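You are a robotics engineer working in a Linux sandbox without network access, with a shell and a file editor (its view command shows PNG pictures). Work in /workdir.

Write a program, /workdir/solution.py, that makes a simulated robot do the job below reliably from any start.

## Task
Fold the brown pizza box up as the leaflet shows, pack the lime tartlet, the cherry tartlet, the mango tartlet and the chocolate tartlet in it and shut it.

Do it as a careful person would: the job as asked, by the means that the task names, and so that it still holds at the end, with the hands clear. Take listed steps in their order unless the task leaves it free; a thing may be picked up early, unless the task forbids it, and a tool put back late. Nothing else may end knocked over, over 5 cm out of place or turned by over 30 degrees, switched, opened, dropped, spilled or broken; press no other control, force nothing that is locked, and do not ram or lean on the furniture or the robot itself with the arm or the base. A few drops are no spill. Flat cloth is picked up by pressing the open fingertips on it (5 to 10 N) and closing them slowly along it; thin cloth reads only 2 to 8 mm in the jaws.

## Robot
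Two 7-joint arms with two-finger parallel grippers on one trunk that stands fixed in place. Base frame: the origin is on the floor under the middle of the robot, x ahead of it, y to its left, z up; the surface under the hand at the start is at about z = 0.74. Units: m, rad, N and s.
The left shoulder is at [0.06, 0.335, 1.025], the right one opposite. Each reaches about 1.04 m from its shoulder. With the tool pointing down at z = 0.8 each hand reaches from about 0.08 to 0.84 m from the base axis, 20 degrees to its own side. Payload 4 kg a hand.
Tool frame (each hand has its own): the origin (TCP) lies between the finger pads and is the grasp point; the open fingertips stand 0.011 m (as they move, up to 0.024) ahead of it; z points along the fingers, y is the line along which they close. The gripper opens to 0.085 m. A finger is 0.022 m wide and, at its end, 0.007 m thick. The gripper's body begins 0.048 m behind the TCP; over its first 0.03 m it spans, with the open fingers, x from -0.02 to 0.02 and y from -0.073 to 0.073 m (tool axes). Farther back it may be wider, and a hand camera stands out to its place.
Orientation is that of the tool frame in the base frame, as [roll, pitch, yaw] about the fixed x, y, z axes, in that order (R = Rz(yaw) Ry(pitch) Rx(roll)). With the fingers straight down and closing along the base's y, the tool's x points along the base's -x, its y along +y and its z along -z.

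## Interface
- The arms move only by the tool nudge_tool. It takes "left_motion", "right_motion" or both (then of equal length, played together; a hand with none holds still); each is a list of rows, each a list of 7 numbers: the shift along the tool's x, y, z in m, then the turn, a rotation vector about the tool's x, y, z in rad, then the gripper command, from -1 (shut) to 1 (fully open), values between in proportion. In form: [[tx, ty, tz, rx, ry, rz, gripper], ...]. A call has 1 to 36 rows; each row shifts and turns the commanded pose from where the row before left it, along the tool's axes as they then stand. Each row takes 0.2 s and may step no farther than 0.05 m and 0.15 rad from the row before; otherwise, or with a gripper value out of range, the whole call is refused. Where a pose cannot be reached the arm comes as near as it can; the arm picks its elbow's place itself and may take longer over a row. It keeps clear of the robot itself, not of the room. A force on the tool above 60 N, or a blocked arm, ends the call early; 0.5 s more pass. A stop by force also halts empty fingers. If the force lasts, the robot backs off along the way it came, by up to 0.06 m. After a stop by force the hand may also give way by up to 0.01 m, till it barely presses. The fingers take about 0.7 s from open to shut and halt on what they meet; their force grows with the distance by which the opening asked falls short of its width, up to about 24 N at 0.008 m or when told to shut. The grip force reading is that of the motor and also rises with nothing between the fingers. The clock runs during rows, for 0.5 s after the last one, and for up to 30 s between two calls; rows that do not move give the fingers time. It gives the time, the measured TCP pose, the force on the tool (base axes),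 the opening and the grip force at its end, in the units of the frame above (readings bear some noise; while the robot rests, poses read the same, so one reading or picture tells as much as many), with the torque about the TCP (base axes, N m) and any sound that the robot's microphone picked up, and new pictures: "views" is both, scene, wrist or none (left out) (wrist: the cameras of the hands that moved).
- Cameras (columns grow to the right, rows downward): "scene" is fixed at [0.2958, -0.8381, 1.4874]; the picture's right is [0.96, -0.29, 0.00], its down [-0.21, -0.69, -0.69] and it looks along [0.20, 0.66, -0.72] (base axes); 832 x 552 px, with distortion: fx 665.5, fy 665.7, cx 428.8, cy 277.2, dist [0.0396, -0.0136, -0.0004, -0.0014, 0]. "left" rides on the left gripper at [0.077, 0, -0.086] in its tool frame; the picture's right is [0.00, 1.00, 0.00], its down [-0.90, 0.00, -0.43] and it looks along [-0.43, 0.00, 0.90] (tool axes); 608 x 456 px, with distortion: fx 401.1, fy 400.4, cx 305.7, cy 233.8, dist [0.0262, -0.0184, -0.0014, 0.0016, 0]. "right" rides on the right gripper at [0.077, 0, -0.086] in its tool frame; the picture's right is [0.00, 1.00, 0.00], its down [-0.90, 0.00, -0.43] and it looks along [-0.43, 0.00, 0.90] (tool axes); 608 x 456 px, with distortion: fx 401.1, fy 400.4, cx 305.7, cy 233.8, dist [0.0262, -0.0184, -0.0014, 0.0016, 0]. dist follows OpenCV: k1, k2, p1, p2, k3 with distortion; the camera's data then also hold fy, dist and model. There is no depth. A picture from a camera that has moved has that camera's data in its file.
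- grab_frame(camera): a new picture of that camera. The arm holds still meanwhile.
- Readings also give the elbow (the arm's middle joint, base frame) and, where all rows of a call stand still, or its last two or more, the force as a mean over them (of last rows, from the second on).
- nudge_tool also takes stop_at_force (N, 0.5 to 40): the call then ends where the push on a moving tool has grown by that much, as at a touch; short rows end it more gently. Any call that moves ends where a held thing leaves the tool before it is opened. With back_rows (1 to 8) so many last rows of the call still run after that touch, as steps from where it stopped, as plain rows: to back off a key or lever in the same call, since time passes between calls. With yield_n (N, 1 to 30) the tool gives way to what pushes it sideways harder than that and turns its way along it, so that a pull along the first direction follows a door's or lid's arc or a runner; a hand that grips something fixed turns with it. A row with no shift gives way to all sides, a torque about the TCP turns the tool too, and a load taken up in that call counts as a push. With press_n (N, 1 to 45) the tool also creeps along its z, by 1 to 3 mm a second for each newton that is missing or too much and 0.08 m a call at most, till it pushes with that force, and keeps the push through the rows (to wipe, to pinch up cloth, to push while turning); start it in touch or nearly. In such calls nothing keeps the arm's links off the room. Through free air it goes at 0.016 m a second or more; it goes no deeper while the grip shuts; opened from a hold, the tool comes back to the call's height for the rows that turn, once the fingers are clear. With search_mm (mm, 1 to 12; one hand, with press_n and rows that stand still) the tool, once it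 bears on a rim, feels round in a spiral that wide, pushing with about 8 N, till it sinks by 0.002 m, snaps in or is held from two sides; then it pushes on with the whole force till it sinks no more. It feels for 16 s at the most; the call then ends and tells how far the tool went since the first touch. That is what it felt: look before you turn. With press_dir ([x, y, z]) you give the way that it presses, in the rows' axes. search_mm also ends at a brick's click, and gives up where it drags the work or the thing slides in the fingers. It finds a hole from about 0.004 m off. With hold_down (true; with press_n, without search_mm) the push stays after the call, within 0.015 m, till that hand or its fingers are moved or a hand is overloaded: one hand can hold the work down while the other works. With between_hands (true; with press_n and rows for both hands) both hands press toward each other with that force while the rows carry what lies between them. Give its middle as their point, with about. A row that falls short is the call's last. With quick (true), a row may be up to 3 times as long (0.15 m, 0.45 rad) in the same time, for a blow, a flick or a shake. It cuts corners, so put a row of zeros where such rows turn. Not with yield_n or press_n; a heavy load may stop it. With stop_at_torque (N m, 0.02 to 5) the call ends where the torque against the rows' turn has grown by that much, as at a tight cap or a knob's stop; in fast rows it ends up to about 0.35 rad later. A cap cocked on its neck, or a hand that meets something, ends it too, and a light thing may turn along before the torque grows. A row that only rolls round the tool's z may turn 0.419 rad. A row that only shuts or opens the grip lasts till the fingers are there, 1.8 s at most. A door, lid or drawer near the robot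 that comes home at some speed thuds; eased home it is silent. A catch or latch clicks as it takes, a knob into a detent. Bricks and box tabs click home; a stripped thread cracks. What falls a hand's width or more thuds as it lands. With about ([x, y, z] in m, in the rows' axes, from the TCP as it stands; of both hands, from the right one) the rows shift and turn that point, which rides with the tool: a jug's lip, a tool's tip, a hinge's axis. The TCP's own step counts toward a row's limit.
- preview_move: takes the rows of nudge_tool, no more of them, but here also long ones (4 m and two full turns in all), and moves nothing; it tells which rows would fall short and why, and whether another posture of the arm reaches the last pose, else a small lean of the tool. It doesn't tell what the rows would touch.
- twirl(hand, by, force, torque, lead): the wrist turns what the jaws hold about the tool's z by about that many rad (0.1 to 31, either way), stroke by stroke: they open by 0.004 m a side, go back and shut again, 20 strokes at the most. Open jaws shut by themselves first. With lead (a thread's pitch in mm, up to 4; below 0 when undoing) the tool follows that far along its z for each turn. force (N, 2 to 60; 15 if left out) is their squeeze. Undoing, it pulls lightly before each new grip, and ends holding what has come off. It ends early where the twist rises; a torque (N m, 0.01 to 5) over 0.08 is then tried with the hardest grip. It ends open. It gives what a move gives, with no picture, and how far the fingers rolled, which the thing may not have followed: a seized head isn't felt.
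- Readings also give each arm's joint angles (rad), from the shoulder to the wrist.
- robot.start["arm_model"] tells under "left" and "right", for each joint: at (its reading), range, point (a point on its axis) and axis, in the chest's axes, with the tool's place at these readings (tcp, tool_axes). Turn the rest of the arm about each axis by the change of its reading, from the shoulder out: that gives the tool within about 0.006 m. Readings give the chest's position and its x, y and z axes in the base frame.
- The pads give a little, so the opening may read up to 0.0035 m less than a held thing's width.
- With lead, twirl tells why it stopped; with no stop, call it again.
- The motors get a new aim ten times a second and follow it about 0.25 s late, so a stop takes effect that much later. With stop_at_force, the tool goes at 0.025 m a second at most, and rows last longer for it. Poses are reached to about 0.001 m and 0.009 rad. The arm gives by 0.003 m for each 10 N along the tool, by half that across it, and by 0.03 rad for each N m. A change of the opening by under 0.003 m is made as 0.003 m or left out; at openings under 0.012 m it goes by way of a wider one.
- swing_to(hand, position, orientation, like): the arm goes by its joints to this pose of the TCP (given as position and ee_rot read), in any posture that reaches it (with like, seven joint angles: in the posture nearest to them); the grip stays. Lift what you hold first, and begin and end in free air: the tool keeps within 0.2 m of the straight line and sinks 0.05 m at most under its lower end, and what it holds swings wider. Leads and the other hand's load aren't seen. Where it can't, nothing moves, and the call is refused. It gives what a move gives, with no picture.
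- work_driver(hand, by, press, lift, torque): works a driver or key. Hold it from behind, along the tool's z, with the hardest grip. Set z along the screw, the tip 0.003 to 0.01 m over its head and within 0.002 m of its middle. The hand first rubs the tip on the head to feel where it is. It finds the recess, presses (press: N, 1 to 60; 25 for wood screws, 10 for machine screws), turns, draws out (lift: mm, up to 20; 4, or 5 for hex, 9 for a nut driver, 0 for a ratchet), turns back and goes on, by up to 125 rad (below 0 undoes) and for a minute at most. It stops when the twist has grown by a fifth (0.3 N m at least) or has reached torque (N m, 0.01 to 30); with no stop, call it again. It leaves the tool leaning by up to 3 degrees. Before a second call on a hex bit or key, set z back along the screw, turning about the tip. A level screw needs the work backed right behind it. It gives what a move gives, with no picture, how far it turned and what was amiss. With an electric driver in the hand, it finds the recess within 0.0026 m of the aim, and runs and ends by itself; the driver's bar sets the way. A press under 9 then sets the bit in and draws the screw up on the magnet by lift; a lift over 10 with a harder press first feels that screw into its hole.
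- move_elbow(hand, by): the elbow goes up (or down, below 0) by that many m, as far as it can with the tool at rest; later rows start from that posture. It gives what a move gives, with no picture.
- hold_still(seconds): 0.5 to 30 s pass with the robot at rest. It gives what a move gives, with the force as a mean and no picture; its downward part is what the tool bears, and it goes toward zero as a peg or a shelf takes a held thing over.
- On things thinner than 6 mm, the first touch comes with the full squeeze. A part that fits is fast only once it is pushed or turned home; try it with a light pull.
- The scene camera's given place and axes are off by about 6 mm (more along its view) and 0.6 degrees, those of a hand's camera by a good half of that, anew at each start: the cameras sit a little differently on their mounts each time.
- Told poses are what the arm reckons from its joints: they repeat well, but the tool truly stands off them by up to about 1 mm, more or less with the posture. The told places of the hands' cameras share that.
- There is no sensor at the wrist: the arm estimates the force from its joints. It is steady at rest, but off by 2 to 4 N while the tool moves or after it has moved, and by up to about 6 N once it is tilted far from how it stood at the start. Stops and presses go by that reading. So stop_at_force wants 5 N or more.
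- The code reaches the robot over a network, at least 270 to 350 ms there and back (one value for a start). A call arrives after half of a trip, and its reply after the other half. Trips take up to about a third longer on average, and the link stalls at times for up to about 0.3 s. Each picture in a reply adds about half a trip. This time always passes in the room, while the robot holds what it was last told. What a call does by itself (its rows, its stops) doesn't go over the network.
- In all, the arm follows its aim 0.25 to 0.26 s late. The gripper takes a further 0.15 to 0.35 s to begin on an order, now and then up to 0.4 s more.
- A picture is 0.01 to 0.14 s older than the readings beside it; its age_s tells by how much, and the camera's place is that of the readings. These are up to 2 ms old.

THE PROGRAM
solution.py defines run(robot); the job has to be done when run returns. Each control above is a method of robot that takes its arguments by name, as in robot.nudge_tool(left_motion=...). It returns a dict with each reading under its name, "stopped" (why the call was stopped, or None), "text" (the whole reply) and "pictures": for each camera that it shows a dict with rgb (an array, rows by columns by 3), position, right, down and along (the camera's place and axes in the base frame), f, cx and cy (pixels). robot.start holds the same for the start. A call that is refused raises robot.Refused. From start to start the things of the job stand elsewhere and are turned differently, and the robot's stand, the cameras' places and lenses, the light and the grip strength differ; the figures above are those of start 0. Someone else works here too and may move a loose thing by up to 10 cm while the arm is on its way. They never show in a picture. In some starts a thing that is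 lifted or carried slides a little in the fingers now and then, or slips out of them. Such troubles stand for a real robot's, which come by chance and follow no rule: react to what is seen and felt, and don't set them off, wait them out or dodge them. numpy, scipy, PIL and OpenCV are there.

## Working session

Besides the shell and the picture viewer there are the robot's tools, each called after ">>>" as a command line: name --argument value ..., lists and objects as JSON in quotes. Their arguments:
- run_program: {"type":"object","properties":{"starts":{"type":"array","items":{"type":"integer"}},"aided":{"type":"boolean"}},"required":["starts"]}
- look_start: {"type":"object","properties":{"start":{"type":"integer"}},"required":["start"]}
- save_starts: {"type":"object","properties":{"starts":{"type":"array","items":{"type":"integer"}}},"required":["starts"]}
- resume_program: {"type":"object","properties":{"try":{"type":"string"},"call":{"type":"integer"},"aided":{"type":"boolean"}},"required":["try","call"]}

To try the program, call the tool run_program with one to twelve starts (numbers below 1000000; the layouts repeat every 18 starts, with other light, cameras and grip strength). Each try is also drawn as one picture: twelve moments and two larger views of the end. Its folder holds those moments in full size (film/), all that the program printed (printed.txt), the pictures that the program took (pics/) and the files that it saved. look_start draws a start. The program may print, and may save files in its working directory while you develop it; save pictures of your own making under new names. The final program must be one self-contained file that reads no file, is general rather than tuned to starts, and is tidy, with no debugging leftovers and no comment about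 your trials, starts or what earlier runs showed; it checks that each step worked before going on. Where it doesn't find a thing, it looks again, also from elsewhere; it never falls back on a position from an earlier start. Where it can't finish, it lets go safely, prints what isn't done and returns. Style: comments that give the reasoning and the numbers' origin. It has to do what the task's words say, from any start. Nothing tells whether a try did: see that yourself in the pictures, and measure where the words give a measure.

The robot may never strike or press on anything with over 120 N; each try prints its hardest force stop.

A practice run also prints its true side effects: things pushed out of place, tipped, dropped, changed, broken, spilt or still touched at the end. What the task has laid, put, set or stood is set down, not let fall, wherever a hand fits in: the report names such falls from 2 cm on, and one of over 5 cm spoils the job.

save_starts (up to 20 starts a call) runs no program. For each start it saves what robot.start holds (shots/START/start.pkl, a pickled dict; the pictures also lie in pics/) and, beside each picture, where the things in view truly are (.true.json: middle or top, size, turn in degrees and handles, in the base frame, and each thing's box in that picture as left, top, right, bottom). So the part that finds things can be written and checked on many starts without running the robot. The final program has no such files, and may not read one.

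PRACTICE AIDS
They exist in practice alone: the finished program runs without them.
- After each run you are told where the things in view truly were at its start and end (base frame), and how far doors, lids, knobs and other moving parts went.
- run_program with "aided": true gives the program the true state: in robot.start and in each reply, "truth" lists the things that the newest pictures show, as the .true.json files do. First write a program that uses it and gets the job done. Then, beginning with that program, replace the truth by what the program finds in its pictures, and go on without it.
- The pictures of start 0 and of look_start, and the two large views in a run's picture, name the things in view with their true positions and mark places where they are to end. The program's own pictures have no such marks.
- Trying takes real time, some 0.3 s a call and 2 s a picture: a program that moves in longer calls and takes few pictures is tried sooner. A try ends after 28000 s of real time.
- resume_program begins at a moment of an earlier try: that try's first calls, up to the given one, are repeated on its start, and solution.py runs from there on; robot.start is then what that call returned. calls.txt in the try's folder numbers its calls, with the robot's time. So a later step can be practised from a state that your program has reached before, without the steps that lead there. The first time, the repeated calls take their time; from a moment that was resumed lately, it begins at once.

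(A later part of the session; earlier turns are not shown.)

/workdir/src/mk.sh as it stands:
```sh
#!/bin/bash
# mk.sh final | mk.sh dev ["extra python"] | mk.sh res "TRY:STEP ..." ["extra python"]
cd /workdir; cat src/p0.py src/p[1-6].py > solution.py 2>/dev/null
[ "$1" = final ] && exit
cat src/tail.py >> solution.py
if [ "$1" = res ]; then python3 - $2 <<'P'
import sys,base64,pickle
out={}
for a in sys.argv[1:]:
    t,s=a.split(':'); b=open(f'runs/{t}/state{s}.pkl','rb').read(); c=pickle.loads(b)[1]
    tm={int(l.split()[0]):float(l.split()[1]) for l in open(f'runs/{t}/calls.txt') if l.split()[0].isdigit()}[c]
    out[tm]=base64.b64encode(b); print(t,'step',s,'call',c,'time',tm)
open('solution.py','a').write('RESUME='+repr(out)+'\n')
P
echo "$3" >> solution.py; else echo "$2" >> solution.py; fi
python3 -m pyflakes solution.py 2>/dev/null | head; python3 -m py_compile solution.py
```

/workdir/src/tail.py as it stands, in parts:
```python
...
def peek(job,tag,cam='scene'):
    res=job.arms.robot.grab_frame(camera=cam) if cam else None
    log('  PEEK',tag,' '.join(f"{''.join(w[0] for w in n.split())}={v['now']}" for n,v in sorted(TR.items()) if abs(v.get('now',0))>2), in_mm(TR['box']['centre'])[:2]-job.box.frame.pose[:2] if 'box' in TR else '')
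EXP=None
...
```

```bash
cd /workdir; for d in runs/067*; do echo == $d; grep -E "LOOK|trouble|END|TABLE|heard|FAILED" $d/log.txt | grep -v "END" | cut -c1-215; done
```

```text
== runs/067_start1
[3] TABLE 271.0 {'mango': array([617.6, 350. ,   0. ]), 'lime': array([431., 327.,   0.]), 'cherry': array([ 341.6, -349. ,    0. ]), 'chocolate': array([ 652., -420.,    0.])} {'left': array([ 0.1,  0.3,  0.3, -4. 
[7]   LOOK box[505.9 -96.4   4.9] err[-0.1  0.6] yaw5.0 bias0.0 | 
[11]   LOOK box[504.9 -96.3   4.2] err[-0.1  0.7] yaw4.0 bias0.0 | 
[15]   LOOK box[504.4 -96.5   3.6] err[-0.6  0.5] yaw4.0 bias0.0 | 
[19]   LOOK box[503.7 -96.    3.2] err[-0.3  1. ] yaw3.0 bias0.0 | 
[23]   LOOK box[503.6 -96.1   2.9] err[-0.4  0.9] yaw3.0 bias0.0 | 
[27]   LOOK box[503.4 -96.2   2.7] err[-0.6  0.8] yaw3.0 bias0.0 | 
[31]   LOOK box[502.9 -96.1   2.6] err[-0.1  0.9] yaw3.0 bias0.0 | 
[35]   LOOK box[502.7 -96.    2.4] err[-0.3  1. ] yaw3.0 bias0.0 | 
[39]   LOOK box[502.3 -96.1   2.3] err[-0.7  0.9] yaw2.0 bias0.0 | 
[43]   LOOK box[502.2 -96.1   2.1] err[-0.8  0.9] yaw2.0 bias0.0 | 
[43]   trouble: the box does not slide into place
[45]   LOOK box[502.2 -96.2   2.2] err[-0.8  0.8] yaw2.0 bias0.0 | 
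[49]   LOOK box[502.1 -96.3   2. ] err[0.1 0.7] yaw2.0 bias0.0 | 
[53]   LOOK box[502.  -96.3   2. ] err[-0.   0.7] yaw2.0 bias0.0 | 
[57]   LOOK box[502.  -96.2   2. ] err[0.  0.8] yaw2.0 bias0.0 | 
[61]   LOOK box[501.9 -96.2   1.9] err[-0.1  0.8] yaw2.0 bias0.0 | 
[65]   LOOK box[501.8 -96.4   1.8] err[-0.2  0.6] yaw2.0 bias0.0 | 
[69]   LOOK box[501.9 -96.3   1.9] err[-0.1  0.7] yaw2.0 bias0.0 | 
[73]   LOOK box[501.6 -96.3   1.8] err[-0.4  0.7] yaw2.0 bias0.0 | 
[77]   LOOK box[501.6 -96.2   1.7] err[-0.4  0.8] yaw2.0 bias0.0 | 
[81]   LOOK box[501.7 -96.3   1.7] err[-0.3  0.7] yaw2.0 bias0.0 | 
[85]   LOOK box[501.5 -96.5   1.6] err[-0.5  0.5] yaw2.0 bias0.0 | 
[85]   trouble: the box does not slide into place
[85] FAILED 1 slide the blank into reach
== runs/067_start11
[3] TABLE 369.0 {'lime': array([614.4, 390. ,   0. ]), 'cherry': array([ 482., -336.,    0.]), 'chocolate': array([ 679.3, -343.8,    0. ]), 'mango': array([799.3, 406.2,   0. ])} {'left': array([-0.3,  1.3, -3.4,  
[8]   LOOK box[591.   66.   -9.6] err[ 1. -1.] yaw-10.0 bias0.0 | 
[13]   LOOK box[586.2  69.7  -7.1] err[ 1.2 -1.3] yaw-7.0 bias0.0 | 
[18]   LOOK box[583.6  71.8  -6. ] err[ 1.6 -1.2] yaw-6.0 bias0.0 | 
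[22]   LOOK box[576.8  72.6  -5.2] err[ 0.8 -1.4] yaw-5.0 bias0.0 | 
[26]   LOOK box[575.9  73.2  -4.9] err[ 0.9 -0.8] yaw-5.0 bias0.0 | 
[30]   LOOK box[574.7  72.9  -4.7] err[ 1.7 -1.1] yaw-5.0 bias0.0 | 
[34]   LOOK box[570.7  74.1  -4.1] err[ 0.7 -1.9] yaw-4.0 bias0.0 | 
[38]   LOOK box[570.4  74.3  -4. ] err[ 1.4 -1.7] yaw-4.0 bias0.0 | 
[42]   LOOK box[569.4  73.8  -3.8] err[ 1.4 -1.2] yaw-4.0 bias0.0 | 
[46]   LOOK box[567.1  73.9  -3.5] err[ 1.1 -1.1] yaw-4.0 bias0.0 | 
[46]   trouble: the box does not slide into place
[48]   LOOK box[567.3  73.9  -3.5] err[ 1.3 -1.1] yaw-4.0 bias0.0 | 
[52]   LOOK box[567.2  74.   -3.5] err[ 1.2 -1. ] yaw-4.0 bias0.0 | 
[56]   LOOK box[567.   74.   -3.5] err[ 1. -1.] yaw-4.0 bias0.0 | 
[60]   LOOK box[566.7  74.   -3.5] err[ 0.7 -1. ] yaw-4.0 bias0.0 | 
[64]   LOOK box[565.9  73.9  -3.1] err[ 0.9 -2.1] yaw-3.0 bias0.0 | 
[68]   LOOK box[562.4  74.8  -2.7] err[ 1.4 -1.2] yaw-3.0 bias0.0 | 
[72]   LOOK box[562.   74.8  -2.6] err[ 1.  -1.2] yaw-3.0 bias0.0 | 
[76]   LOOK box[561.9  74.9  -2.6] err[ 0.9 -1.1] yaw-3.0 bias0.0 | 
[80]   LOOK box[561.6  75.   -2.6] err[ 1.6 -1. ] yaw-3.0 bias0.0 | 
[84]   LOOK box[561.1  74.9  -2.4] err[ 1.1 -1.1] yaw-3.0 bias0.0 | 
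[88]   LOOK box[560.5  74.8  -2.3] err[ 0.5 -1.2] yaw-2.0 bias0.0 | 
[88]   trouble: the box does not slide into place
[88] FAILED 1 slide the blank into reach
== runs/067_start3
[3] TABLE 417.0 {'cherry': array([ 631.6, -500. ,    0. ]), 'chocolate': array([ 782.9, -381.3,    0. ]), 'mango': array([594.7, 291.1,   0. ]), 'lime': array([758. , 268.4,   0. ])} {'left': array([ 1.5, -3.6,  0.2
[8]   LOOK box[ 523.7 -102.5    1.3] err[-2.3  0.5] yaw1.0 bias0.0 | 
[24]   LOOK box[ 525.  -103.     1.4] err[-2.  1.] yaw1.0 near side=86.6/86.8 bias0.0 | lfe=-13.0 ls=86.8
[39]   LOOK box[ 522.4 -103.3    1.4] err[-1.6  0.7] yaw1.0 far side=86.4/86.9 bias0.0 | lfe=-13.0 ls=86.8 rfe=-12.9 rs=86.9
[49]   LOOK box[ 522.  -102.9    1.4] err[-2.   1.1] yaw1.0 near front ear=79.5/85.1 far front ear=79.8/82.0 near side=83.8/84.1 far side=84.4/84.4 bias0.0 | lfe=85.1 ls=84.1 rfe=82.0 rs=84.4
[59]   LOOK box[ 521.9 -103.     1.5] err[-2.1  1. ] yaw1.0 near back ear=83.0/None far back ear=83.0/None near side=85.3/85.5 far side=83.4/83.4 bias0.0 | lfe=85.0 ls=85.5 rfe=81.9 rs=83.4
[77] 287s fold_front<attempt:1109 l[-0.7 80.2  3.1] F[ -2.1   8.2 -33.3] r[ -1.4 -79.7   2.8] F[ -0.7 -10.  -34.3] heard: click, click
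[80]   LOOK box[ 522.2 -102.7    2. ] err[-1.8  1.3] yaw2.0 front=88.1/89.3 bias0.0 | fw=89.3 iw=88.1 lbe=83.9 lfe=89.5 ls=89.8 rs=89.9 wt=90.9
[95]   LOOK box[ 521.2 -102.5    2. ] err[-1.8  0.5] yaw2.0 near wing=92.9/93.3 bias-1.4 | fw=89.3 iw=88.2 lbe=83.9 lfe=89.5 llw=93.3 ls=89.8 rs=89.8 wt=90.9
[110]   LOOK box[ 519.7 -102.9    2.3] err[-1.3  1.1] yaw2.0 far wing=93.6/94.8 bias-1.4 | fw=89.3 iw=88.2 lbe=83.9 lfe=89.5 llw=93.2 ls=89.8 rlw=94.8 rs=89.8 wt=90.8
[124]   LOOK box[ 519.  -103.4    2.2] err[-2.   0.6] yaw2.0 flap=69.1/67.1 bias-1.4 | fw=89.3 iw=88.3 lbe=83.8 lfe=89.5 llw=93.2 ls=89.7 lf=67.1 rlw=94.7 rs=89.7 wt=90.8
[133]   LOOK box[ 519.1 -103.5    2.2] err[-1.9  0.5] yaw2.0 bias-1.4 | fw=89.3 iw=88.3 lbe=83.8 lfe=89.5 llw=93.2 ls=89.7 lf=67.1 rlw=94.7 rs=89.7 wt=90.8
[137]   LOOK box[ 581.  -102.7   -1.1] err[-2.   1.3] yaw-1.0 bias-1.4 | fw=89.3 iw=88.3 lbe=83.8 lfe=89.5 llw=93.2 ls=89.7 lf=67.0 rlw=94.7 rs=89.7 wt=90.8
[150]   LOOK box[ 581.2 -103.4   -1. ] err[-1.8  0.6] yaw-1.0 back=50.7/None bias-1.4 | fw=89.4 iw=84.4 lbe=99.9 lfe=89.5 llw=93.3 ls=89.7 l=37.0 lf=66.5 rbe=99.0 rlw=94.7 rs=89.7 wt=94.6
[184]   LOOK box[ 581.2 -102.5   -1.4] err[-1.8  1.5] yaw-1.0 bias-1.4 | fw=89.4 iw=84.4 lfe=89.5 llw=93.3 ls=89.7 l=36.9 lf=66.5 rlw=94.7 rs=89.7 wt=94.6
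[189]   trouble: not in sight: the lime tartlet
[191]   LOOK box[ 580.9 -102.6   -1. ] err[-2.1  1.4] yaw-1.0 bias-1.4 | fw=89.4 iw=84.4 lfe=89.5 llw=93.3 ls=89.7 l=36.9 lf=66.5 rlw=94.7 rs=89.7 wt=94.6
== runs/067_start4
[5] TABLE 371.0 {'cherry': array([ 566., -372.,    0.]), 'chocolate': array([ 689.6, -408. ,    0. ]), 'lime': array([626. , 248.4,   0. ]), 'mango': array([835.1, 116.7,   0. ])} {'left': array([ 2.8,  1. , -1.2, -
[14]   LOOK box[ 508.2 -142.    14.3] err[1.2 2. ] yaw14.0 bias0.0 | 
[19]   LOOK box[ 523.5 -103.7   -2.5] err[1.5 2.3] yaw-2.0 bias0.0 | 
[23]   LOOK box[ 525.9 -103.    -1.5] err[0.9 2. ] yaw-1.0 bias0.0 | 
[27]   LOOK box[ 533.4 -103.6   -0.4] err[1.4 1.4] yaw0.0 bias0.0 | 
[43]   LOOK box[ 533.1 -103.5   -0.5] err[1.1 1.5] yaw0.0 near side=86.3/87.0 bias0.0 | lfe=-13.2 ls=87.0
[59]   LOOK box[ 531.  -103.1   -0.7] err[1.  1.9] yaw0.0 far side=87.1/87.1 bias0.0 | lfe=-13.1 ls=86.9 rfe=-13.1 rs=87.1
[69]   LOOK box[ 530.7 -103.2   -0.7] err[0.7 1.8] yaw0.0 near front ear=76.2/84.1 far front ear=79.6/85.3 near side=84.7/85.0 far side=84.0/83.9 bias0.0 | lfe=84.1 ls=85.0 rfe=85.3 rs=83.9
[79]   LOOK box[ 530.6 -103.4   -0.7] err[1.6 1.6] yaw-1.0 near back ear=83.0/None far back ear=83.0/None near side=85.5/85.6 far side=83.7/83.7 bias0.0 | lfe=84.0 ls=85.6 rfe=85.2 rs=83.7
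[97] 374s fold_front<attempt:1109 l[-0.5 80.4  3.7] F[ -3.9   7.5 -32.6] r[ -3.6 -79.9   3.2] F[  2.9 -11.3 -31.9] heard: click, click
[100]   LOOK box[ 530.7 -104.1   -0.1] err[0.7 1.9] yaw0.0 front=88.1/89.3 bias0.0 | fw=89.3 iw=87.4 lfe=89.5 ls=90.2 rfe=89.5 rs=90.2 wt=91.7
[116]   LOOK box[ 530.  -104.1    0.1] err[1.  1.9] yaw0.0 near wing=92.4/94.3 bias-1.6 | fw=89.3 iw=87.4 lfe=89.5 llw=94.3 ls=90.2 rfe=89.5 rs=90.2 wt=91.6
[131]   LOOK box[ 528.4 -104.     0.1] err[1.4 2. ] yaw0.0 far wing=95.1/95.8 bias-1.6 | fw=89.3 iw=87.5 lfe=89.5 llw=94.2 ls=90.1 rfe=89.5 rlw=95.8 rs=90.1 wt=91.6
[145]   LOOK box[ 528.4 -104.7    0.2] err[1.4 2.3] yaw0.0 flap=68.0/66.8 bias-1.6 | fw=89.3 iw=87.5 lfe=89.5 llw=94.2 lf=66.8 rfe=89.5 rlw=95.8 rs=90.1 wt=91.5
[158]   LOOK box[ 528.7 -105.     0.3] err[0.7 2. ] yaw1.0 back=50.2/None bias-1.6 | fw=89.3 iw=84.6 lfe=89.5 llw=94.2 l=37.3 lf=66.2 rfe=89.5 rlw=95.8 rs=89.9 wt=94.4
[195]   LOOK box[ 528.8 -104.7    0.3] err[0.8 2.3] yaw1.0 bias-1.6 | fw=89.4 iw=84.7 lfe=89.5 llw=94.2 l=37.2 lf=66.2 rfe=89.5 rlw=95.8 rs=89.9 wt=94.4
[195]   trouble: the box does not look as it should
[198]   LOOK box[ 529.7 -104.6   -0. ] err[1.7 2.4] yaw1.0 bias-1.6 | fw=89.4 iw=84.7 lfe=89.5 llw=94.2 l=37.2 lf=66.2 rfe=89.5 rlw=95.8 rs=89.9 wt=94.4
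[198]   trouble: the box does not look as it should
[201]   LOOK box[ 529.1 -104.7    0.2] err[1.1 2.3] yaw1.0 bias-1.6 | fw=89.4 iw=84.7 lfe=89.5 llw=94.2 ls=89.7 l=37.2 lf=66.2 rfe=89.5 rlw=95.8 wt=94.4
```

```bash
cd /workdir
sed -n '/STEP 1 /,+22p' runs/067_start11/log.txt | cut -c1-200; sed -n '/STEP 1 /,+12p' runs/067_start1/log.txt | cut -c1-200; sed -n '/STEP 11/,$p' runs/067_start3/log.txt | cut -c1-220
```

```text
[3] STEP 1 slide the blank into reach
[4] 20s slide_box<place_blank:910 l[626.9  85.3  91.9] F[-0.4  1.3  0.7] r[ 532.5 -165.1   92.2] F[1.1 1.3 0.6]
[5] 22s slide_box<place_blank:911 l[627.8  85.5   2.7] F[ -0.3   0.6 -13.5] r[ 531.8 -165.5    2.7] F[  1.1   1.5 -14.5]
[6] 29s slide_box<place_blank:913 l[522.2 113.4   9.2] F[ 1.  -0.6  0.8] r[ 561.8 -165.1    9.1] F[2.1 0.4 2.1]
[7] 33s shoot<shoot_box:664 l[ 547.7 -135.4  230.9] F[-1.1 -1.7  0.1] r[548.5 186.7 231.1] F[ 0.4 -2.2  0.5]
[7]   refine 1.00 [590.7  66.   -9.6] {}
[8] 36s shoot<shoot_box:664 l[ 587.7 -128.2  229.5] F[ 0.  -0.1  0.6] r[560.7 193.7 230.3] F[ 1.7 -0.3  2.5]
[8]   refine 0.99 [591.   66.   -9.6] {}
[8]   LOOK box[591.   66.   -9.6] err[ 1. -1.] yaw-10.0 bias0.0 | 
[9] 41s slide_box<place_blank:910 l[618.6  91.3  93.4] F[-0.9  0.  -0.4] r[ 539.7 -164.    92.3] F[0.6 1.6 0.3]
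[10] 43s slide_box<place_blank:911 l[617.8  91.    2.6] F[ -0.1   2.2 -14.6] r[ 540.4 -164.3    2.7] F[  3.9   1.1 -10.6]
[11] 49s slide_box<place_blank:913 l[526.1 111.8   8.6] F[ 0.1  1.1 -0.2] r[ 557.2 -162.3    8.3] F[1.  1.6 2.5]
[12] 53s shoot<shoot_box:664 l[ 548.  -137.3  231. ] F[-0.8 -1.5 -0.7] r[546.6 187.2 231. ] F[ 0.5 -0.1  2.7]
[12]   refine 0.99 [586.5  70.   -7.1] {}
[13] 56s shoot<shoot_box:664 l[ 584.9 -132.   229.4] F[ 0.2 -0.9 -0.4] r[564.1 191.  229.5] F[-1.5 -2.  -0.5]
[13]   refine 0.99 [586.2  69.7  -7.1] {}
[13]   LOOK box[586.2  69.7  -7.1] err[ 1.2 -1.3] yaw-7.0 bias0.0 | 
[14] 60s slide_box<place_blank:910 l[607.7  96.9  92.7] F[-0.2  0.7 -1.1] r[ 550.7 -162.1   92.4] F[-0.3  2.3  0.8]
[15] 63s slide_box<place_blank:911 l[607.6  98.4   2.6] F[ -0.7   0.5 -11.9] r[ 550.  -162.8    2.6] F[ -1.8   1.3 -10.6]
[16] 68s slide_box<place_blank:913 l[528.6 109.2   9.6] F[-1.2  0.2 -0.8] r[ 552.7 -162.2    9.1] F[2.  0.6 2.7]
[17] 72s shoot<shoot_box:664 l[ 546.6 -136.7  230.8] F[-1.2 -0.2  0.4] r[545.6 187.1 231.1] F[1.1 0.3 1.7]
[17]   refine 0.99 [583.5  71.7  -5.9] {}
[18] 75s shoot<shoot_box:664 l[ 581.5 -134.1  229. ] F[-0.8  0.1 -0.4] r[564.3 190.4 230.3] F[ 1.3 -1.8  1.4]
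[3] STEP 1 slide the blank into reach
[4] 20s slide_box<place_blank:910 l[470.5 136.7  91.7] F[-0.9 -0.9  1.1] r[ 518.6 -124.9   91.7] F[0.  0.6 0.3]
[5] 22s slide_box<place_blank:911 l[471.8 136.5   2.6] F[ -1.    1.1 -12.1] r[ 518.4 -125.8    2.7] F[  1.4   0.  -13.1]
[6] 27s slide_box<place_blank:913 l[515.9 141.5   8.6] F[-0.6 -1.3 -0.4] r[ 495.9 -128.4    8. ] F[-0.3  1.   1.2]
[7] 31s shoot<shoot_box:664 l[504.3 166.1 229.9] F[1.  0.6 0.6] r[ 504.5 -158.5  230.9] F[0.1 0.1 1.2]
[7]   refine 1.00 [505.9 -96.4   4.9] {}
[7]   LOOK box[505.9 -96.4   4.9] err[-0.1  0.6] yaw5.0 bias0.0 | 
[8] 35s slide_box<place_blank:910 l[476.3 137.3  91.8] F[ 1.3  0.1 -0.4] r[ 515.2 -125.3   91.9] F[-0.6  1.3 -0.3]
[9] 38s slide_box<place_blank:911 l[476.3 137.2   2.5] F[  3.1   0.6 -11.7] r[ 515.4 -126.3    2.6] F[ -0.2   0.  -12.2]
[10] 42s slide_box<place_blank:913 l[514.4 141.3   8.1] F[ 0.8 -0.3  1.9] r[ 496.6 -128.6    9.1] F[-1.3  0.4  0.2]
[11] 46s shoot<shoot_box:664 l[504.8 166.  230.2] F[ 0.6  0.  -0.7] r[ 503.9 -159.2  230.6] F[0.3 1.5 0.2]
[11]   refine 1.00 [504.9 -96.3   4.2] {}
[11]   LOOK box[504.9 -96.3   4.2] err[-0.1  0.7] yaw4.0 bias0.0 | 
[137] STEP 11 raise the back wall
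[138] 500s approach<raise_lid:940 l[  0.8 358.7 115.2] F[ 0.2 -0.3 -1.7] g25.8/0.0 r[ -0.1 -55.4 119.9] F[-0.1  1.2 -0.7]
[139] 502s approach<raise_lid:941 l[  0.  338.2  43.6] F[-0.5 -0.5 -0.8] g25.8/0.0 r[ -0.3 -54.9  15.6] F[-0.2  0.4 -7.7]
[140] 505s raise_lid<attempt:1140 l[ -0.6 327.9  14.8] F[ 1.4 -0.1 -0.8] g2.7/34.8 r[  0.  -54.9  14.1] F[  2.4   0.3 -44.2]
[141] 509s raise_lid<attempt:1141 l[ -1.3 204.  201. ] F[-1.3 -2.1  0.3] g2.7/35.2 r[ -0.1 -56.4  13.9] F[  3.7   2.1 -44.5]
[142] 514s raise_lid<attempt:1142 l[ -1.1 204.  200.3] F[-0.1 -2.5  0.3] g2.7/34.9 r[ -0.  -56.3  13.9] F[  3.5   2.  -44.1]
[143] 520s raise_lid<attempt:1143 l[ -0.5 302.4 139.9] F[-0.2 -0.5 -0.3] g25.8/0.1 r[  0.1 -55.   14.1] F[  3.5   0.6 -43.8]
[144] 527s raise_lid<attempt:1148 l[ -0.2 151.1  63.3] F[-0.4 -1.7 -2.7] r[  0.3 -55.2  14.1] F[  4.7   0.4 -44.2]
[145] 531s raise_lid<attempt:1151 l[-1.7 75.3 78.6] F[-0.7 -3.  -2.7] r[  0.4 -55.3  14.1] F[  4.4   0.2 -44.4]
[146] 538s raise_lid<attempt:1153 l[-2.6 74.9 78.2] F[-0.4 -1.4 -2.6] r[  0.5 -55.4  14.1] F[  4.4   0.4 -44.3]
[147] 540s raise_lid<attempt:1154 l[ -0.3 155.7  61.8] F[ 0.7  1.8 -1.4] r[  0.5 -55.4  14.1] F[  4.2   0.2 -44.5]
[148] 544s raise_lid<attempt:1157 l[ -0.6 345.2 200.8] F[ 0.4  0.9 -0.6] r[  0.1 -55.3 114.1] F[-0.9 -0.7  0.1]
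[149] 548s shoot<shoot_box:664 l[582.8 104.1 318.8] F[ 1.2 -0.6  0.4] r[ 581.1 -198.7  230.9] F[-0.5  1.2 -0.7]
[149]   refine 0.49 [ 580.6 -121.2   -1.1] {'back': np.float64(43.9)}
[150] 552s shoot<shoot_box:664 l[582.4  86.4 319.6] F[-0.6  0.3  0.5] r[ 580.  -218.1  229.7] F[ 0.4 -1.   0.8]
[150]   refine 0.75 [ 581.2 -103.4   -1. ] {'back': np.float64(50.7)}
[150]   LOOK box[ 581.2 -103.4   -1. ] err[-1.8  0.6] yaw-1.0 back=50.7/None bias-1.4 | fw=89.4 iw=84.4 lbe=99.9 lfe=89.5 llw=93.3 ls=89.7 l=37.0 lf=66.5 rbe=99.0 rlw=94.7 rs=89.7 wt=94.6
[150] END 11 552s box[ 581.2 -103.4   -1. ] err[-1.8  0.6] yaw-1.0 back=50.7/None lid=15.0/37.0
[150] STEP 12 pack the tartlets
[151] 557s pick<pack_one:779 l[582.4  86.1 319.8] F[-0.6 -0.6  0.4] r[ 430.8 -431.   260.9] F[-2.1 -0.6  0.6]
[152] 561s shoot<pick:664 l[629.1 320.   67.9] F[ 0.8 -0.5 -1.1] g84.7/0.0 r[ 431.2 -430.7  261. ] F[-0.2 -0.5 -0.1]
[153] 564s pick<pack_one:795 l[631.4 327.   54.9] F[ 0.  -0.5 -0.9] g70.0/0.0 r[ 431.2 -430.6  260.9] F[-0.1 -0.6 -0.2]
[154] 566s pick<pack_one:796 l[631.3 326.6   6.7] F[-0.8 -1.8  0. ] g70.0/0.1 r[ 431.2 -430.6  260.9] F[ 0.  -0.6  0. ]
[155] 568s pick<pack_one:800 l[632.2 327.2   7.3] F[-0.3 -1.   0.2] g50.7/3.9 r[ 431.2 -430.6  260.9] F[-0.1 -0.7 -0.2]
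[156] 576s carry<pack_one:820 l[620.1 -63.   61. ] F[ 0.5 -0.5 -0.2] g50.7/3.8 r[ 431.2 -430.6  261. ] F[ 0.5 -1.5 -0.9]
[157] 578s carry<pack_one:823 l[620.1 -63.4   8.1] F[ 0.1 -1.2 -1.1] g50.7/3.5 r[ 431.2 -430.6  260.9] F[ 0.5 -1.4 -0.7]
[158] 581s let_go<carry:837 l[618.9 -62.9  72.5] F[-1.8 -0.1  0.4] g62.9/0.1 r[ 431.3 -430.6  260.9] F[ 0.5 -1.7 -0.4]
[159] 586s pick<pack_one:779 l[430.4 431.1 260.1] F[ 0.7  0.  -0.1] g62.9/0.0 r[ 431.2 -430.7  260.8] F[-0.3  0.4 -1. ]
[160] 589s shoot<pick:664 l[430.3 431.1 260.2] F[ 1.1  0.4 -0.6] g62.9/0.0 r[ 786.  -380.4   65.6] F[-0.9  1.5  0.2] g85.3/0.1
[161] 591s pick<pack_one:795 l[430.3 431.1 260.1] F[ 0.8  0.3 -0.3] g62.9/0.0 r[ 786.7 -384.    53.5] F[-1.   0.1 -1.7] g70.0/0.1
[162] 594s pick<pack_one:796 l[430.3 431.1 260.1] F[ 0.8  0.4 -0.6] g62.9/0.1 r[ 786.4 -383.9    6.2] F[-0.6 -0.5 -2.9] g70.0/0.1
[163] 596s pick<pack_one:800 l[430.3 431.1 260.1] F[ 1.   0.1 -0.2] g62.9/0.1 r[ 786.5 -383.9    6.7] F[-1.3 -0.7 -0.1] g52.7/9.1
[164] 600s carry<pack_one:820 l[430.3 431.1 260.1] F[ 0.9  0.2 -0.5] g62.9/0.1 r[ 617.5 -139.1   60.7] F[-0.4  1.2 -0.9] g52.7/9.8
[165] 603s carry<pack_one:823 l[430.3 431.1 260.1] F[ 0.9  0.6 -0.4] g62.9/0.1 r[ 617.6 -138.9    7.8] F[-0.6 -0.1 -1.8] g52.7/9.6
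[166] 606s let_go<carry:837 l[430.3 431.1 260.2] F[ 0.6  0.7 -0.7] g62.9/0.2 r[ 616.6 -139.8   72.7] F[-1.8  0.4  0.9] g63.6/0.1
[167] 607s pick<pack_one:779 l[430.7 430.3 260.6] F[-0.1 -0.9 -0.8] g62.9/0.1 r[ 616.7 -139.4   72.1] F[-2.   0.3  1. ] g63.6/0.1
[168] 612s shoot<pick:664 l[430.5 430.7 260.6] F[ 1.2 -0.7 -0.6] g62.9/0.0 r[ 633.1 -500.6   64.8] F[ 0.1  0.7 -1. ] g85.3/0.0
[169] 614s pick<pack_one:795 l[430.6 430.7 260.6] F[ 1.3 -0.6 -0.4] g62.9/0.1 r[ 638.4 -501.3   52.6] F[ 0.3 -1.4 -1.8] g70.4/0.1
[170] 616s pick<pack_one:796 l[430.6 430.7 260.6] F[ 1.3 -0.7 -0.6] g62.9/0.0 r[ 638.1 -500.9    4.7] F[-0.3 -0.5 -2.5] g70.4/0.1
[171] 618s pick<pack_one:800 l[430.6 430.7 260.6] F[ 1.3 -0.8 -0.7] g62.9/0.1 r[ 637.8 -501.     5.5] F[ 0.   0.7 -0.1] g51.3/3.0
[172] 623s carry<pack_one:820 l[430.6 430.7 260.6] F[ 1.2 -1.3 -0.3] g62.9/0.1 r[ 542.5 -138.    59.1] F[-0.7  0.9 -0.6] g51.3/3.7
[173] 626s carry<pack_one:823 l[430.6 430.7 260.6] F[ 1.4 -1.1 -0.4] g62.9/0.1 r[ 542.4 -137.4    6.3] F[ 0.2  0.4 -0.1] g51.3/3.4
[174] 628s let_go<carry:837 l[430.6 430.7 260.6] F[ 1.3 -0.9 -0.1] g62.9/0.0 r[ 540.7 -138.4   71.2] F[-0.9  0.1  0.5] g63.2/0.0
[175] 632s pick<pack_one:779 l[430.6 430.6 260.5] F[ 0.5 -0.4 -0.6] g62.9/0.1 r[ 430.3 -430.3  260.8] F[-0.1 -0.9 -1.3] g63.2/0.0
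[176] 636s shoot<pick:664 l[760.7 268.5  66.9] F[ 0.4 -0.8 -1.1] g84.7/0.1 r[ 430.4 -430.2  260.8] F[-0.2  0.1 -1. ] g63.2/0.1
[177] 638s pick<pack_one:795 l[762.3 268.4  54.5] F[-0.2 -1.1 -1.3] g70.0/0.1 r[ 430.4 -430.2  260.8] F[-0.3  0.1 -0.9] g63.2/0.1
[178] 641s pick<pack_one:796 l[762.  268.8   6.8] F[-1.7 -1.1 -0.4] g70.0/0.1 r[ 430.4 -430.2  260.8] F[-0.3  0.2 -0.8] g63.2/0.1
[179] 642s pick<pack_one:800 l[761.9 269.    7.1] F[-0.9 -0.5 -0.5] g51.3/5.7 r[ 430.4 -430.2  260.8] F[-0.1  0.1 -0.9] g63.2/0.0
[180] 650s carry<pack_one:820 l[547.8 -62.   60.5] F[-0.1 -0.5 -0.5] g51.3/5.6 r[ 430.4 -430.2  260.9] F[-0.4 -0.4 -0.3] g63.2/0.1
[181] 652s carry<pack_one:823 l[548.1 -62.    7.9] F[-0.3 -0.8 -0.5] g51.3/5.5 r[ 430.4 -430.2  260.8] F[-0.4 -0.3 -0.3] g63.2/0.1
[182] 655s let_go<carry:837 l[546.8 -60.9  72.3] F[-0.9 -1.  -0.9] g63.2/0.0 r[ 430.5 -430.2  260.8] F[-0.5 -0.5 -0.3] g63.2/0.1
[183] 660s shoot<shoot_box:664 l[583.4 103.9 318.9] F[ 1.1  0.4 -0.8] r[ 579.3 -199.6  229.3] F[ 0.2 -0.6 -1.7]
[183]   refine 0.70 [ 580.6 -102.6   -0.9] {}
[184] 662s shoot<shoot_box:664 l[582.3 104.3 319.8] F[ 0.8  0.3 -0.8] r[ 579.8 -199.8  229.8] F[-0.2 -0.1 -2.4]
[184]   refine 0.72 [ 581.2 -102.5   -1.4] {}
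[184]   LOOK box[ 581.2 -102.5   -1.4] err[-1.8  1.5] yaw-1.0 bias-1.4 | fw=89.4 iw=84.4 lfe=89.5 llw=93.3 ls=89.7 l=36.9 lf=66.5 rlw=94.7 rs=89.7 wt=94.6
[185] 666s shoot<look_out:664 l[600.7 328.6 350.8] F[ 1.8 -0.5 -0.3] r[ 600.8 -329.6  350.1] F[ 0.4 -1.1 -2.8]
[186] 670s shoot<look_out:664 l[599.2 149.5 329.4] F[ 0.   0.1 -0.1] r[ 598.6 -150.7  330.1] F[-1.   0.7 -1. ]
[187] 674s shoot<look_out:664 l[440.4 420.2 330. ] F[ 0.3 -0.9  0. ] r[ 441.3 -421.4  331.2] F[-0.3  0.  -0.4]
[188] 679s shoot<look_out:664 l[439.1 151.1 329.5] F[ 0.7 -0.8 -0.3] r[ 438.9 -149.6  328.8] F[ 1.  -0.8 -0.8]
[189] 682s shoot<shoot_box:664 l[584.1 104.4 319.8] F[ 1.4 -1.9 -0.7] r[ 580.1 -199.5  229.6] F[ 0.6  0.1 -0.1]
[189]   trouble: not in sight: the lime tartlet
[190] 684s withdraw<attempt:230 l[584.  104.5 319.8] F[ 1.3 -1.9 -0.5] r[ 580.6 -199.4  229.6] F[ 0.7 -0.8 -0.5]
[191] 686s shoot<shoot_box:664 l[584.  104.5 319.8] F[ 1.3 -1.4 -0.2] r[ 581.3 -199.1  230.2] F[-0.5  0.  -1.2]
[191]   refine 0.71 [ 580.9 -102.6   -1. ] {}
[191]   LOOK box[ 580.9 -102.6   -1. ] err[-2.1  1.4] yaw-1.0 bias-1.4 | fw=89.4 iw=84.4 lfe=89.5 llw=93.3 ls=89.7 l=36.9 lf=66.5 rlw=94.7 rs=89.7 wt=94.6
```

```bash
cd /workdir; cat dev/f2.py; cat runs/053_start1/printed.txt | cut -c1-200; sed -n '/STEP 11/,/STEP 12/p' runs/067_start4/log.txt | cut -c1-200
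```

```text
def wings(b,P,H,y=243,top=156):
    for s in (-1,1):
        hg=Hinge(A(s*87,y,1.3),s*X,35.5)
        if s>0: b.go(**{H:[W(A(40,y-170,110),-Z)]}); b.go(**{P:[W(A(-90,y+60,100),-Z),W(A(140,y+60,100)),W(A(143,y,90))]})
        lift(b,P,H,hg,-X,hold_path((-s*40,y),-s*(0.42 if s>0 else 0.15)*X,-X,A(s*8,0,-36)),rises=(3,20))
        crease(b,P,hg,-X,top,ears=0); clear(b,P,H); b.rep('wing',hands='',keys=LK)
LK=['left lid wing','right lid wing','lid flap','lid','back wall','left back ear','right back ear']
def flap(b,P,H,top=118):
    hg=Hinge(A(0,322.7,1.3),Y,35)
    b.go(**{H:[W(A(0,165,100),-Z)],P:[W(A(100,375,100),-Z),W(A(0,375,100),-Z,-Y)]})
    lift(b,P,H,hg,-Y,hold_path((0,175),-0.4*Y,-X,A(0,8,-36)),rises=(3,20))
    crease(b,P,hg,-Y,top,ears=0); clear(b,P,H); b.rep('flap',hands='',keys=LK)
def recrease(b,p,hg,cam,t0,top,lam=12,Ty=5,dwell=8):
    L=lambda t: np.interp(t,[50,top],[0,lam]); s=hg.at(t0,0,9,cam,off=5)
    b.go(**{p:[W(s.tip+60*Z,s.z,cam,0),s]+[hg.at(t,L(t),9,cam,Ty*hg.tan(t)*min(1,(t-t0)/40)) for t in [*np.arange(t0,top,6),top,top,top]]})
    b.r.hold_still(seconds=dwell); b.calls+=1
    b.go(**{p:[hg.at(t,L(t),9,cam,Ty*hg.tan(t)*max(0,(t/top-0.6)/0.4)) for t in np.arange(top,0.6*top-15,-8)]})
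def lidpt(bw,ld,u):
    return A(96.8,1.3)+43*A(cosd(bw),sind(bw))+u*A(cosd(bw+ld),sind(bw+ld))+1.3*A(sind(bw+ld),-cosd(bw+ld))
def onlid(bw,ld,u,lam,fn=None,ft=0,n=None):
    ph=bw+ld; z=A(0,-sind(lam),-cosd(lam)); nn=A(0,-cosd(lam),sind(lam)); div=ph+lam-90
    N=A(0,-sind(ph),cosd(ph)); T=A(0,cosd(ph),sind(ph))
    fn=220/(u+np.interp(bw,[80,90],[30,0])) if fn is None else fn
    return W(A(0,*lidpt(bw,ld,u))-np.interp(div,[0,35,80,100],[12.5,7,7,-7])*nn,z,-X,0,fn*(N+ft*T),n)
def lid_up(b,P,H,fa=65):
    hp=hold_path((0,-55),-0.45*Y,-X,A(0,0,-25))
    def at(ph,r=14,gap=0,pull=3):
        bw=ph/2; a=A(0,cosd(ph+fa),sind(ph+fa))
        c=A(0,*lidpt(bw,ph-bw,182.9))+1.3*A(0,-sind(ph),cosd(ph))
        return W(c+r*a,-a,-X,gap,pull*A(0,cosd(ph),sind(ph))+1.2*min(1,ph/25)*A(0,-sind(ph),cosd(ph)))
    b.go(**{H:[W(A(0,-60,110),-Z)]+hp[0],P:[at(0,100,26,0),at(0,45,26,0)]})
    b.go(**{H:hp[1],P:[at(0,14,26,0),W(gap=0,n=6)]}); b.rep('pinch',keys=LK,hands=P[0])
    b.go(**{P:[at(t) for t in (0,1,*range(4,65,4))]}); b.rep('top',keys=LK,hands=P[0])
    b.r.hold_still(seconds=4); b.calls+=1
    b.go(**{P:[at(t,pull=0) for t in range(60,23,-4)]+[W(gap=26,n=5),at(24,55,26,0)]}); b.rep('rest',keys=LK,hands=P[0])
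    def under(ph,d,lam=48,off=0):
        z=A(0,-sind(lam),-cosd(lam)); nn=A(0,-cosd(lam),sind(lam))
        return W(A(0,*lidpt(ph/2,ph/2,184.2))+d*z-12.5*nn+off*Y,z,-X,0)
    s=under(16,20,off=45)
    b.go(**{P:[W(s.tip+70*Z,s.z,-X,0),s]+[under(t,20) for t in range(16,41,6)]+[onlid(23,25,162,50),onlid(28,32,160,58),onlid(30,32,160,65),onlid(31,32,110,65),onlid(33,30,60,63),onlid(38,30,45,57)]},step=0.02); b.rep('70',keys=LK,hands=P[0])
    L=lambda t: np.interp(t,[40,90],[57,20])
    b.go(**{P:[onlid(t,30,45,L(t)) for t in range(45,91,5)]+[onlid(90,35,45,20,6,0.4,3)]},step=0.02); b.rep('120',keys=LK,hands=P[0])
    b.r.hold_still(seconds=6); b.calls+=1
    b.go(**{P:[onlid(t,np.interp(t,[45,90],[15,30]),45,L(t-12),0) for t in range(90,44,-5)]},step=0.02)
    t=b.tip(P); b.go(**{P:[W(t+A(0,100,40)),W(t+A(0,130,140))]}); b.rep('rest',keys=LK,hands='')
def lower(b,P,H):
    z=-Z+0.75*Y
    b.go(**{H:[W(b.tip(H)+A(0,0,4),n=3),W(A(0,-60,100)),W(A(0,-99,80),z,-X,0),W(A(0,-99,47),n=4),W(f=A(0,3,-16),n=3)]})
    L=lambda t: np.interp(t,[50,90],[57,20]); s=onlid(44,16,45,57,0)
    b.go(**{P:[W(s.tip+A(0,100,40),s.z),s]+[onlid(t,np.interp(t,[50,90],[19,30]),45,L(t)) for t in range(50,91,5)]},step=0.02); b.rep('120',keys=LK)
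    b.go(**{P:[onlid(90,t,45,20,None,0.2) for t in range(33,61,3)]}); b.rep('150',keys=LK)
    b.go(**{H:[W(A(0,-103,52),n=3),W(A(0,-140,70)),W(A(0,-150,110),-Z+0.36*Y,Y)]})
    b.go(**{P:[onlid(90,t,45,20) for t in (62,64,66,68)]}); b.rep('158',keys=LK)
def tuck(b,P,H,fa=65,top=100):
    def at(ph,fl,r=23,off=0,n=None):
        d=A(0,cosd(ph+fl),sind(ph+fl)); out=A(0,sind(ph+fl),-cosd(ph+fl))
        c=A(0,*lidpt(90,ph-90,182.9))+1.3*A(0,-sind(ph),cosd(ph))+r*d+(1.3+off)*out
        lam=20; return W(c-11*A(0,cosd(lam),sind(lam)),A(0,sind(lam),-cosd(lam)),Y,0,-out*np.interp(fl,[fa,100],[0,140/r]),n)
    b.go(**{H:[at(158,fa,off=15),at(158,fa,n=3)]}); b.rep('at',keys=LK)
    fs=np.linspace(fa,top-6,7)[1:]
    b.go(**{H:[at(158,f,n=2) for f in fs],P:[onlid(90,68,45,20,np.interp(f,[fa,102],[5,11]),0.3*(f-fa)/37,2) for f in fs]}); b.rep('in',keys=LK)
    ps=np.linspace(158,165,4)[1:]
    b.go(**{H:[at(p,np.interp(p,[158,165],[top-6,top]),n=2) for p in ps],P:[onlid(90,p-90,45,20,11,0.3,2) for p in ps]}); b.rep('165',keys=LK)
    ps=np.linspace(165,170.6,4)[1:]
    b.go(**{H:[at(p,top,n=2) for p in ps],P:[onlid(90,p-90,45,20,11,0.3,2) for p in ps]}); b.rep('down',keys=LK)
    t=b.tip(H)
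    b.go(**{H:[W(t+A(0,-6,2),n=4),W(t+A(0,-25,8),n=2),W(A(0,-120,100))],P:[onlid(90,81,45,20,8,0,6)]}); b.rep('away',keys=LK)
    b.go(**{H:[W(A(0,-68,100),-Z+0.2*Y),W(A(0,-68,80)),W(A(0,-68,47.5),n=10),W(f=-3*Z,n=3)]}); b.rep('press',keys=LK)
    b.go(**{P:[W(b.tip(P)+A(0,20,40),n=4),W(A(0,180,130))]})
    b.r.hold_still(seconds=4); b.calls+=1
    b.go(**{H:[W(A(0,-65,55),n=5),W(A(0,-200,200))]}); b.rep('off',keys=LK,hands='')
    for i in range(2): b.r.hold_still(seconds=20); b.calls+=1; b.rep('later',keys=LK,hands='')
[142] 70 |l [ -1.9 148.7  65.3] F[-1.4 -3.   3.3] lid=29.3 bw=36.3 llw=93.6 rlw=94.5 lbe=85.0 lf=81.3 box[ 0.8 -1.3] 7.0
[144] 120 |l [-1.7 76.7 80. ] F[-0.1 -0.4 -0.3] lid=32.0 bw=90.6 lbe=90.1 llw=93.6 rlw=94.5 lf=81.3 box[ 0.8 -1.3] 7.0
[148] rest lf=81.3 lid=14.6 lbe=85.8 bw=43.0 llw=93.6 rlw=94.5 box[ 0.8 -1.3] 7.0
[151] 122 |l [-1.2 80.  80.6] F[-0.7 -0.2  1.8] |r [  -1.  -101.3   43.7] F[-1.8  2.1 -9.9] lid=25.7 bw=90.6 llw=93.6 rlw=94.5 lbe=90.0 lf=81.3 box[ 0.5 -3.3] 7.0
[153] 150 |l [-0.8 46.2 77. ] F[-2.   0.   3.1] lid=56.0 lf=81.3 bw=90.6 llw=93.6 rlw=94.5 lbe=90.0 box[ 0.5 -3.3] 7.0
[155] 168 |l [-0.7 13.  63.2] F[-0.6  1.6 -0.2] lf=89.8 lid=76.9 bw=90.5 llw=93.5 rlw=94.5 lbe=90.0 box[ 0.5 -3.3] 7.0
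[157] 180 |l [ 1.2  6.1 61.8] F[  4.7 -13.6 -25.6] lf=92.3 lid=77.3 rlw=94.4 llw=93.5 bw=91.5 lbe=110.6 box[ 1.3 -5.4] 6.0
[159] press |l [  8.2 -38.3  68.3] F[ -1.  -29.2 -40.6] lf=92.7 lid=77.0 rlw=94.4 llw=93.5 bw=91.8 lbe=117.0 box[  3.4 -13.7] 5.0
[162] off |l [ -0.9  -2.7 132.6] F[-1.3 -0.2  1.3] lid=62.1 lf=92.3 llw=93.5 rlw=94.4 bw=77.7 lbe=88.6 box[ 0.2 -6.3] 7.0
[145] STEP 11 raise the back wall
[146] 553s approach<raise_lid:940 l[  0.1 359.9 114.4] F[-0.  -0.4 -1. ] g26.0/0.1 r[ -0.5 -54.4 119.4] F[2.4 0.3 0.2]
[147] 554s approach<raise_lid:941 l[  0.1 338.9  42.7] F[ 0.1 -1.  -1.6] g26.0/0.0 r[ -0.5 -53.6  16.1] F[  4.1   1.3 -10. ]
[148] 557s raise_lid<attempt:1140 l[ -0.7 327.9  14.7] F[-0.9  0.   0.2] g3.2/24.3 r[ -0.3 -54.2  14.2] F[  5.8   1.  -47.8]
[149] 562s raise_lid<attempt:1141 l[ -0.4 205.  201.1] F[-4.8 -1.5 -0.5] g2.9/23.7 r[ -0.1 -55.4  14.1] F[  6.5   2.6 -48.4]
[150] 567s raise_lid<attempt:1142 l[ -0.9 204.7 200. ] F[-2.6 -1.3 -0.7] g3.2/24.0 r[ -0.  -55.3  14.1] F[  6.    2.5 -47.8]
[151] 572s raise_lid<attempt:1143 l[ -0.2 303.4 140.3] F[-1.3 -1.3 -0.9] g26.0/0.1 r[ -0.  -54.3  14.2] F[  6.2   0.4 -46.9]
[152] 580s raise_lid<attempt:1148 l[ -1.4 151.3  63.6] F[-1.9 -2.6 -1.1] r[  0.1 -54.3  14.2] F[  5.6  -0.6 -46.5]
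[153] 583s raise_lid<attempt:1151 l[-2.3 75.4 80.3] F[-2.8 -3.1 -2. ] r[  0.2 -54.4  14.2] F[  5.6   0.2 -46. ]
[154] 590s raise_lid<attempt:1153 l[-3.  75.  79.9] F[-1.1 -2.3 -2.1] r[  0.2 -54.5  14.2] F[  5.6   0.2 -45.9]
[155] 594s raise_lid<attempt:1154 l[ -1.4 154.7  63.8] F[-0.5 -1.3  0. ] r[  0.3 -54.7  14.2] F[  5.5   0.4 -46.1]
[156] 598s raise_lid<attempt:1157 l[ -1.4 344.6 204.5] F[-1.3  0.4 -0.6] r[  0.2 -54.1 114. ] F[3.7 0.6 1.6]
[157] 602s shoot<shoot_box:664 l[528.  102.5 320.3] F[-0.1 -0.9  0. ] r[ 529.  -202.3  229.8] F[ 2.4  0.5 -0.1]
[157]   refine 0.46 [ 528.7 -122.5    0.2] {'back': np.float64(43.6)}
[158] 605s shoot<shoot_box:664 l[527.5  84.2 320.5] F[-0.3 -1.  -0.7] r[ 528.7 -219.6  230. ] F[ 2.3  0.5 -0.2]
[158]   refine 0.74 [ 528.7 -105.     0.3] {'back': np.float64(50.2)}
[158]   LOOK box[ 528.7 -105.     0.3] err[0.7 2. ] yaw1.0 back=50.2/None bias-1.6 | fw=89.3 iw=84.6 lfe=89.5 llw=94.2 l=37.3 lf=66.2 rfe=89.5 rlw=95.8 rs=89.9 wt=94.4
[158] END 11 605s box[ 528.7 -105.     0.3] err[0.7 2. ] yaw1.0 back=50.2/None lid=15.0/37.3
[158] STEP 12 pack the tartlets
```

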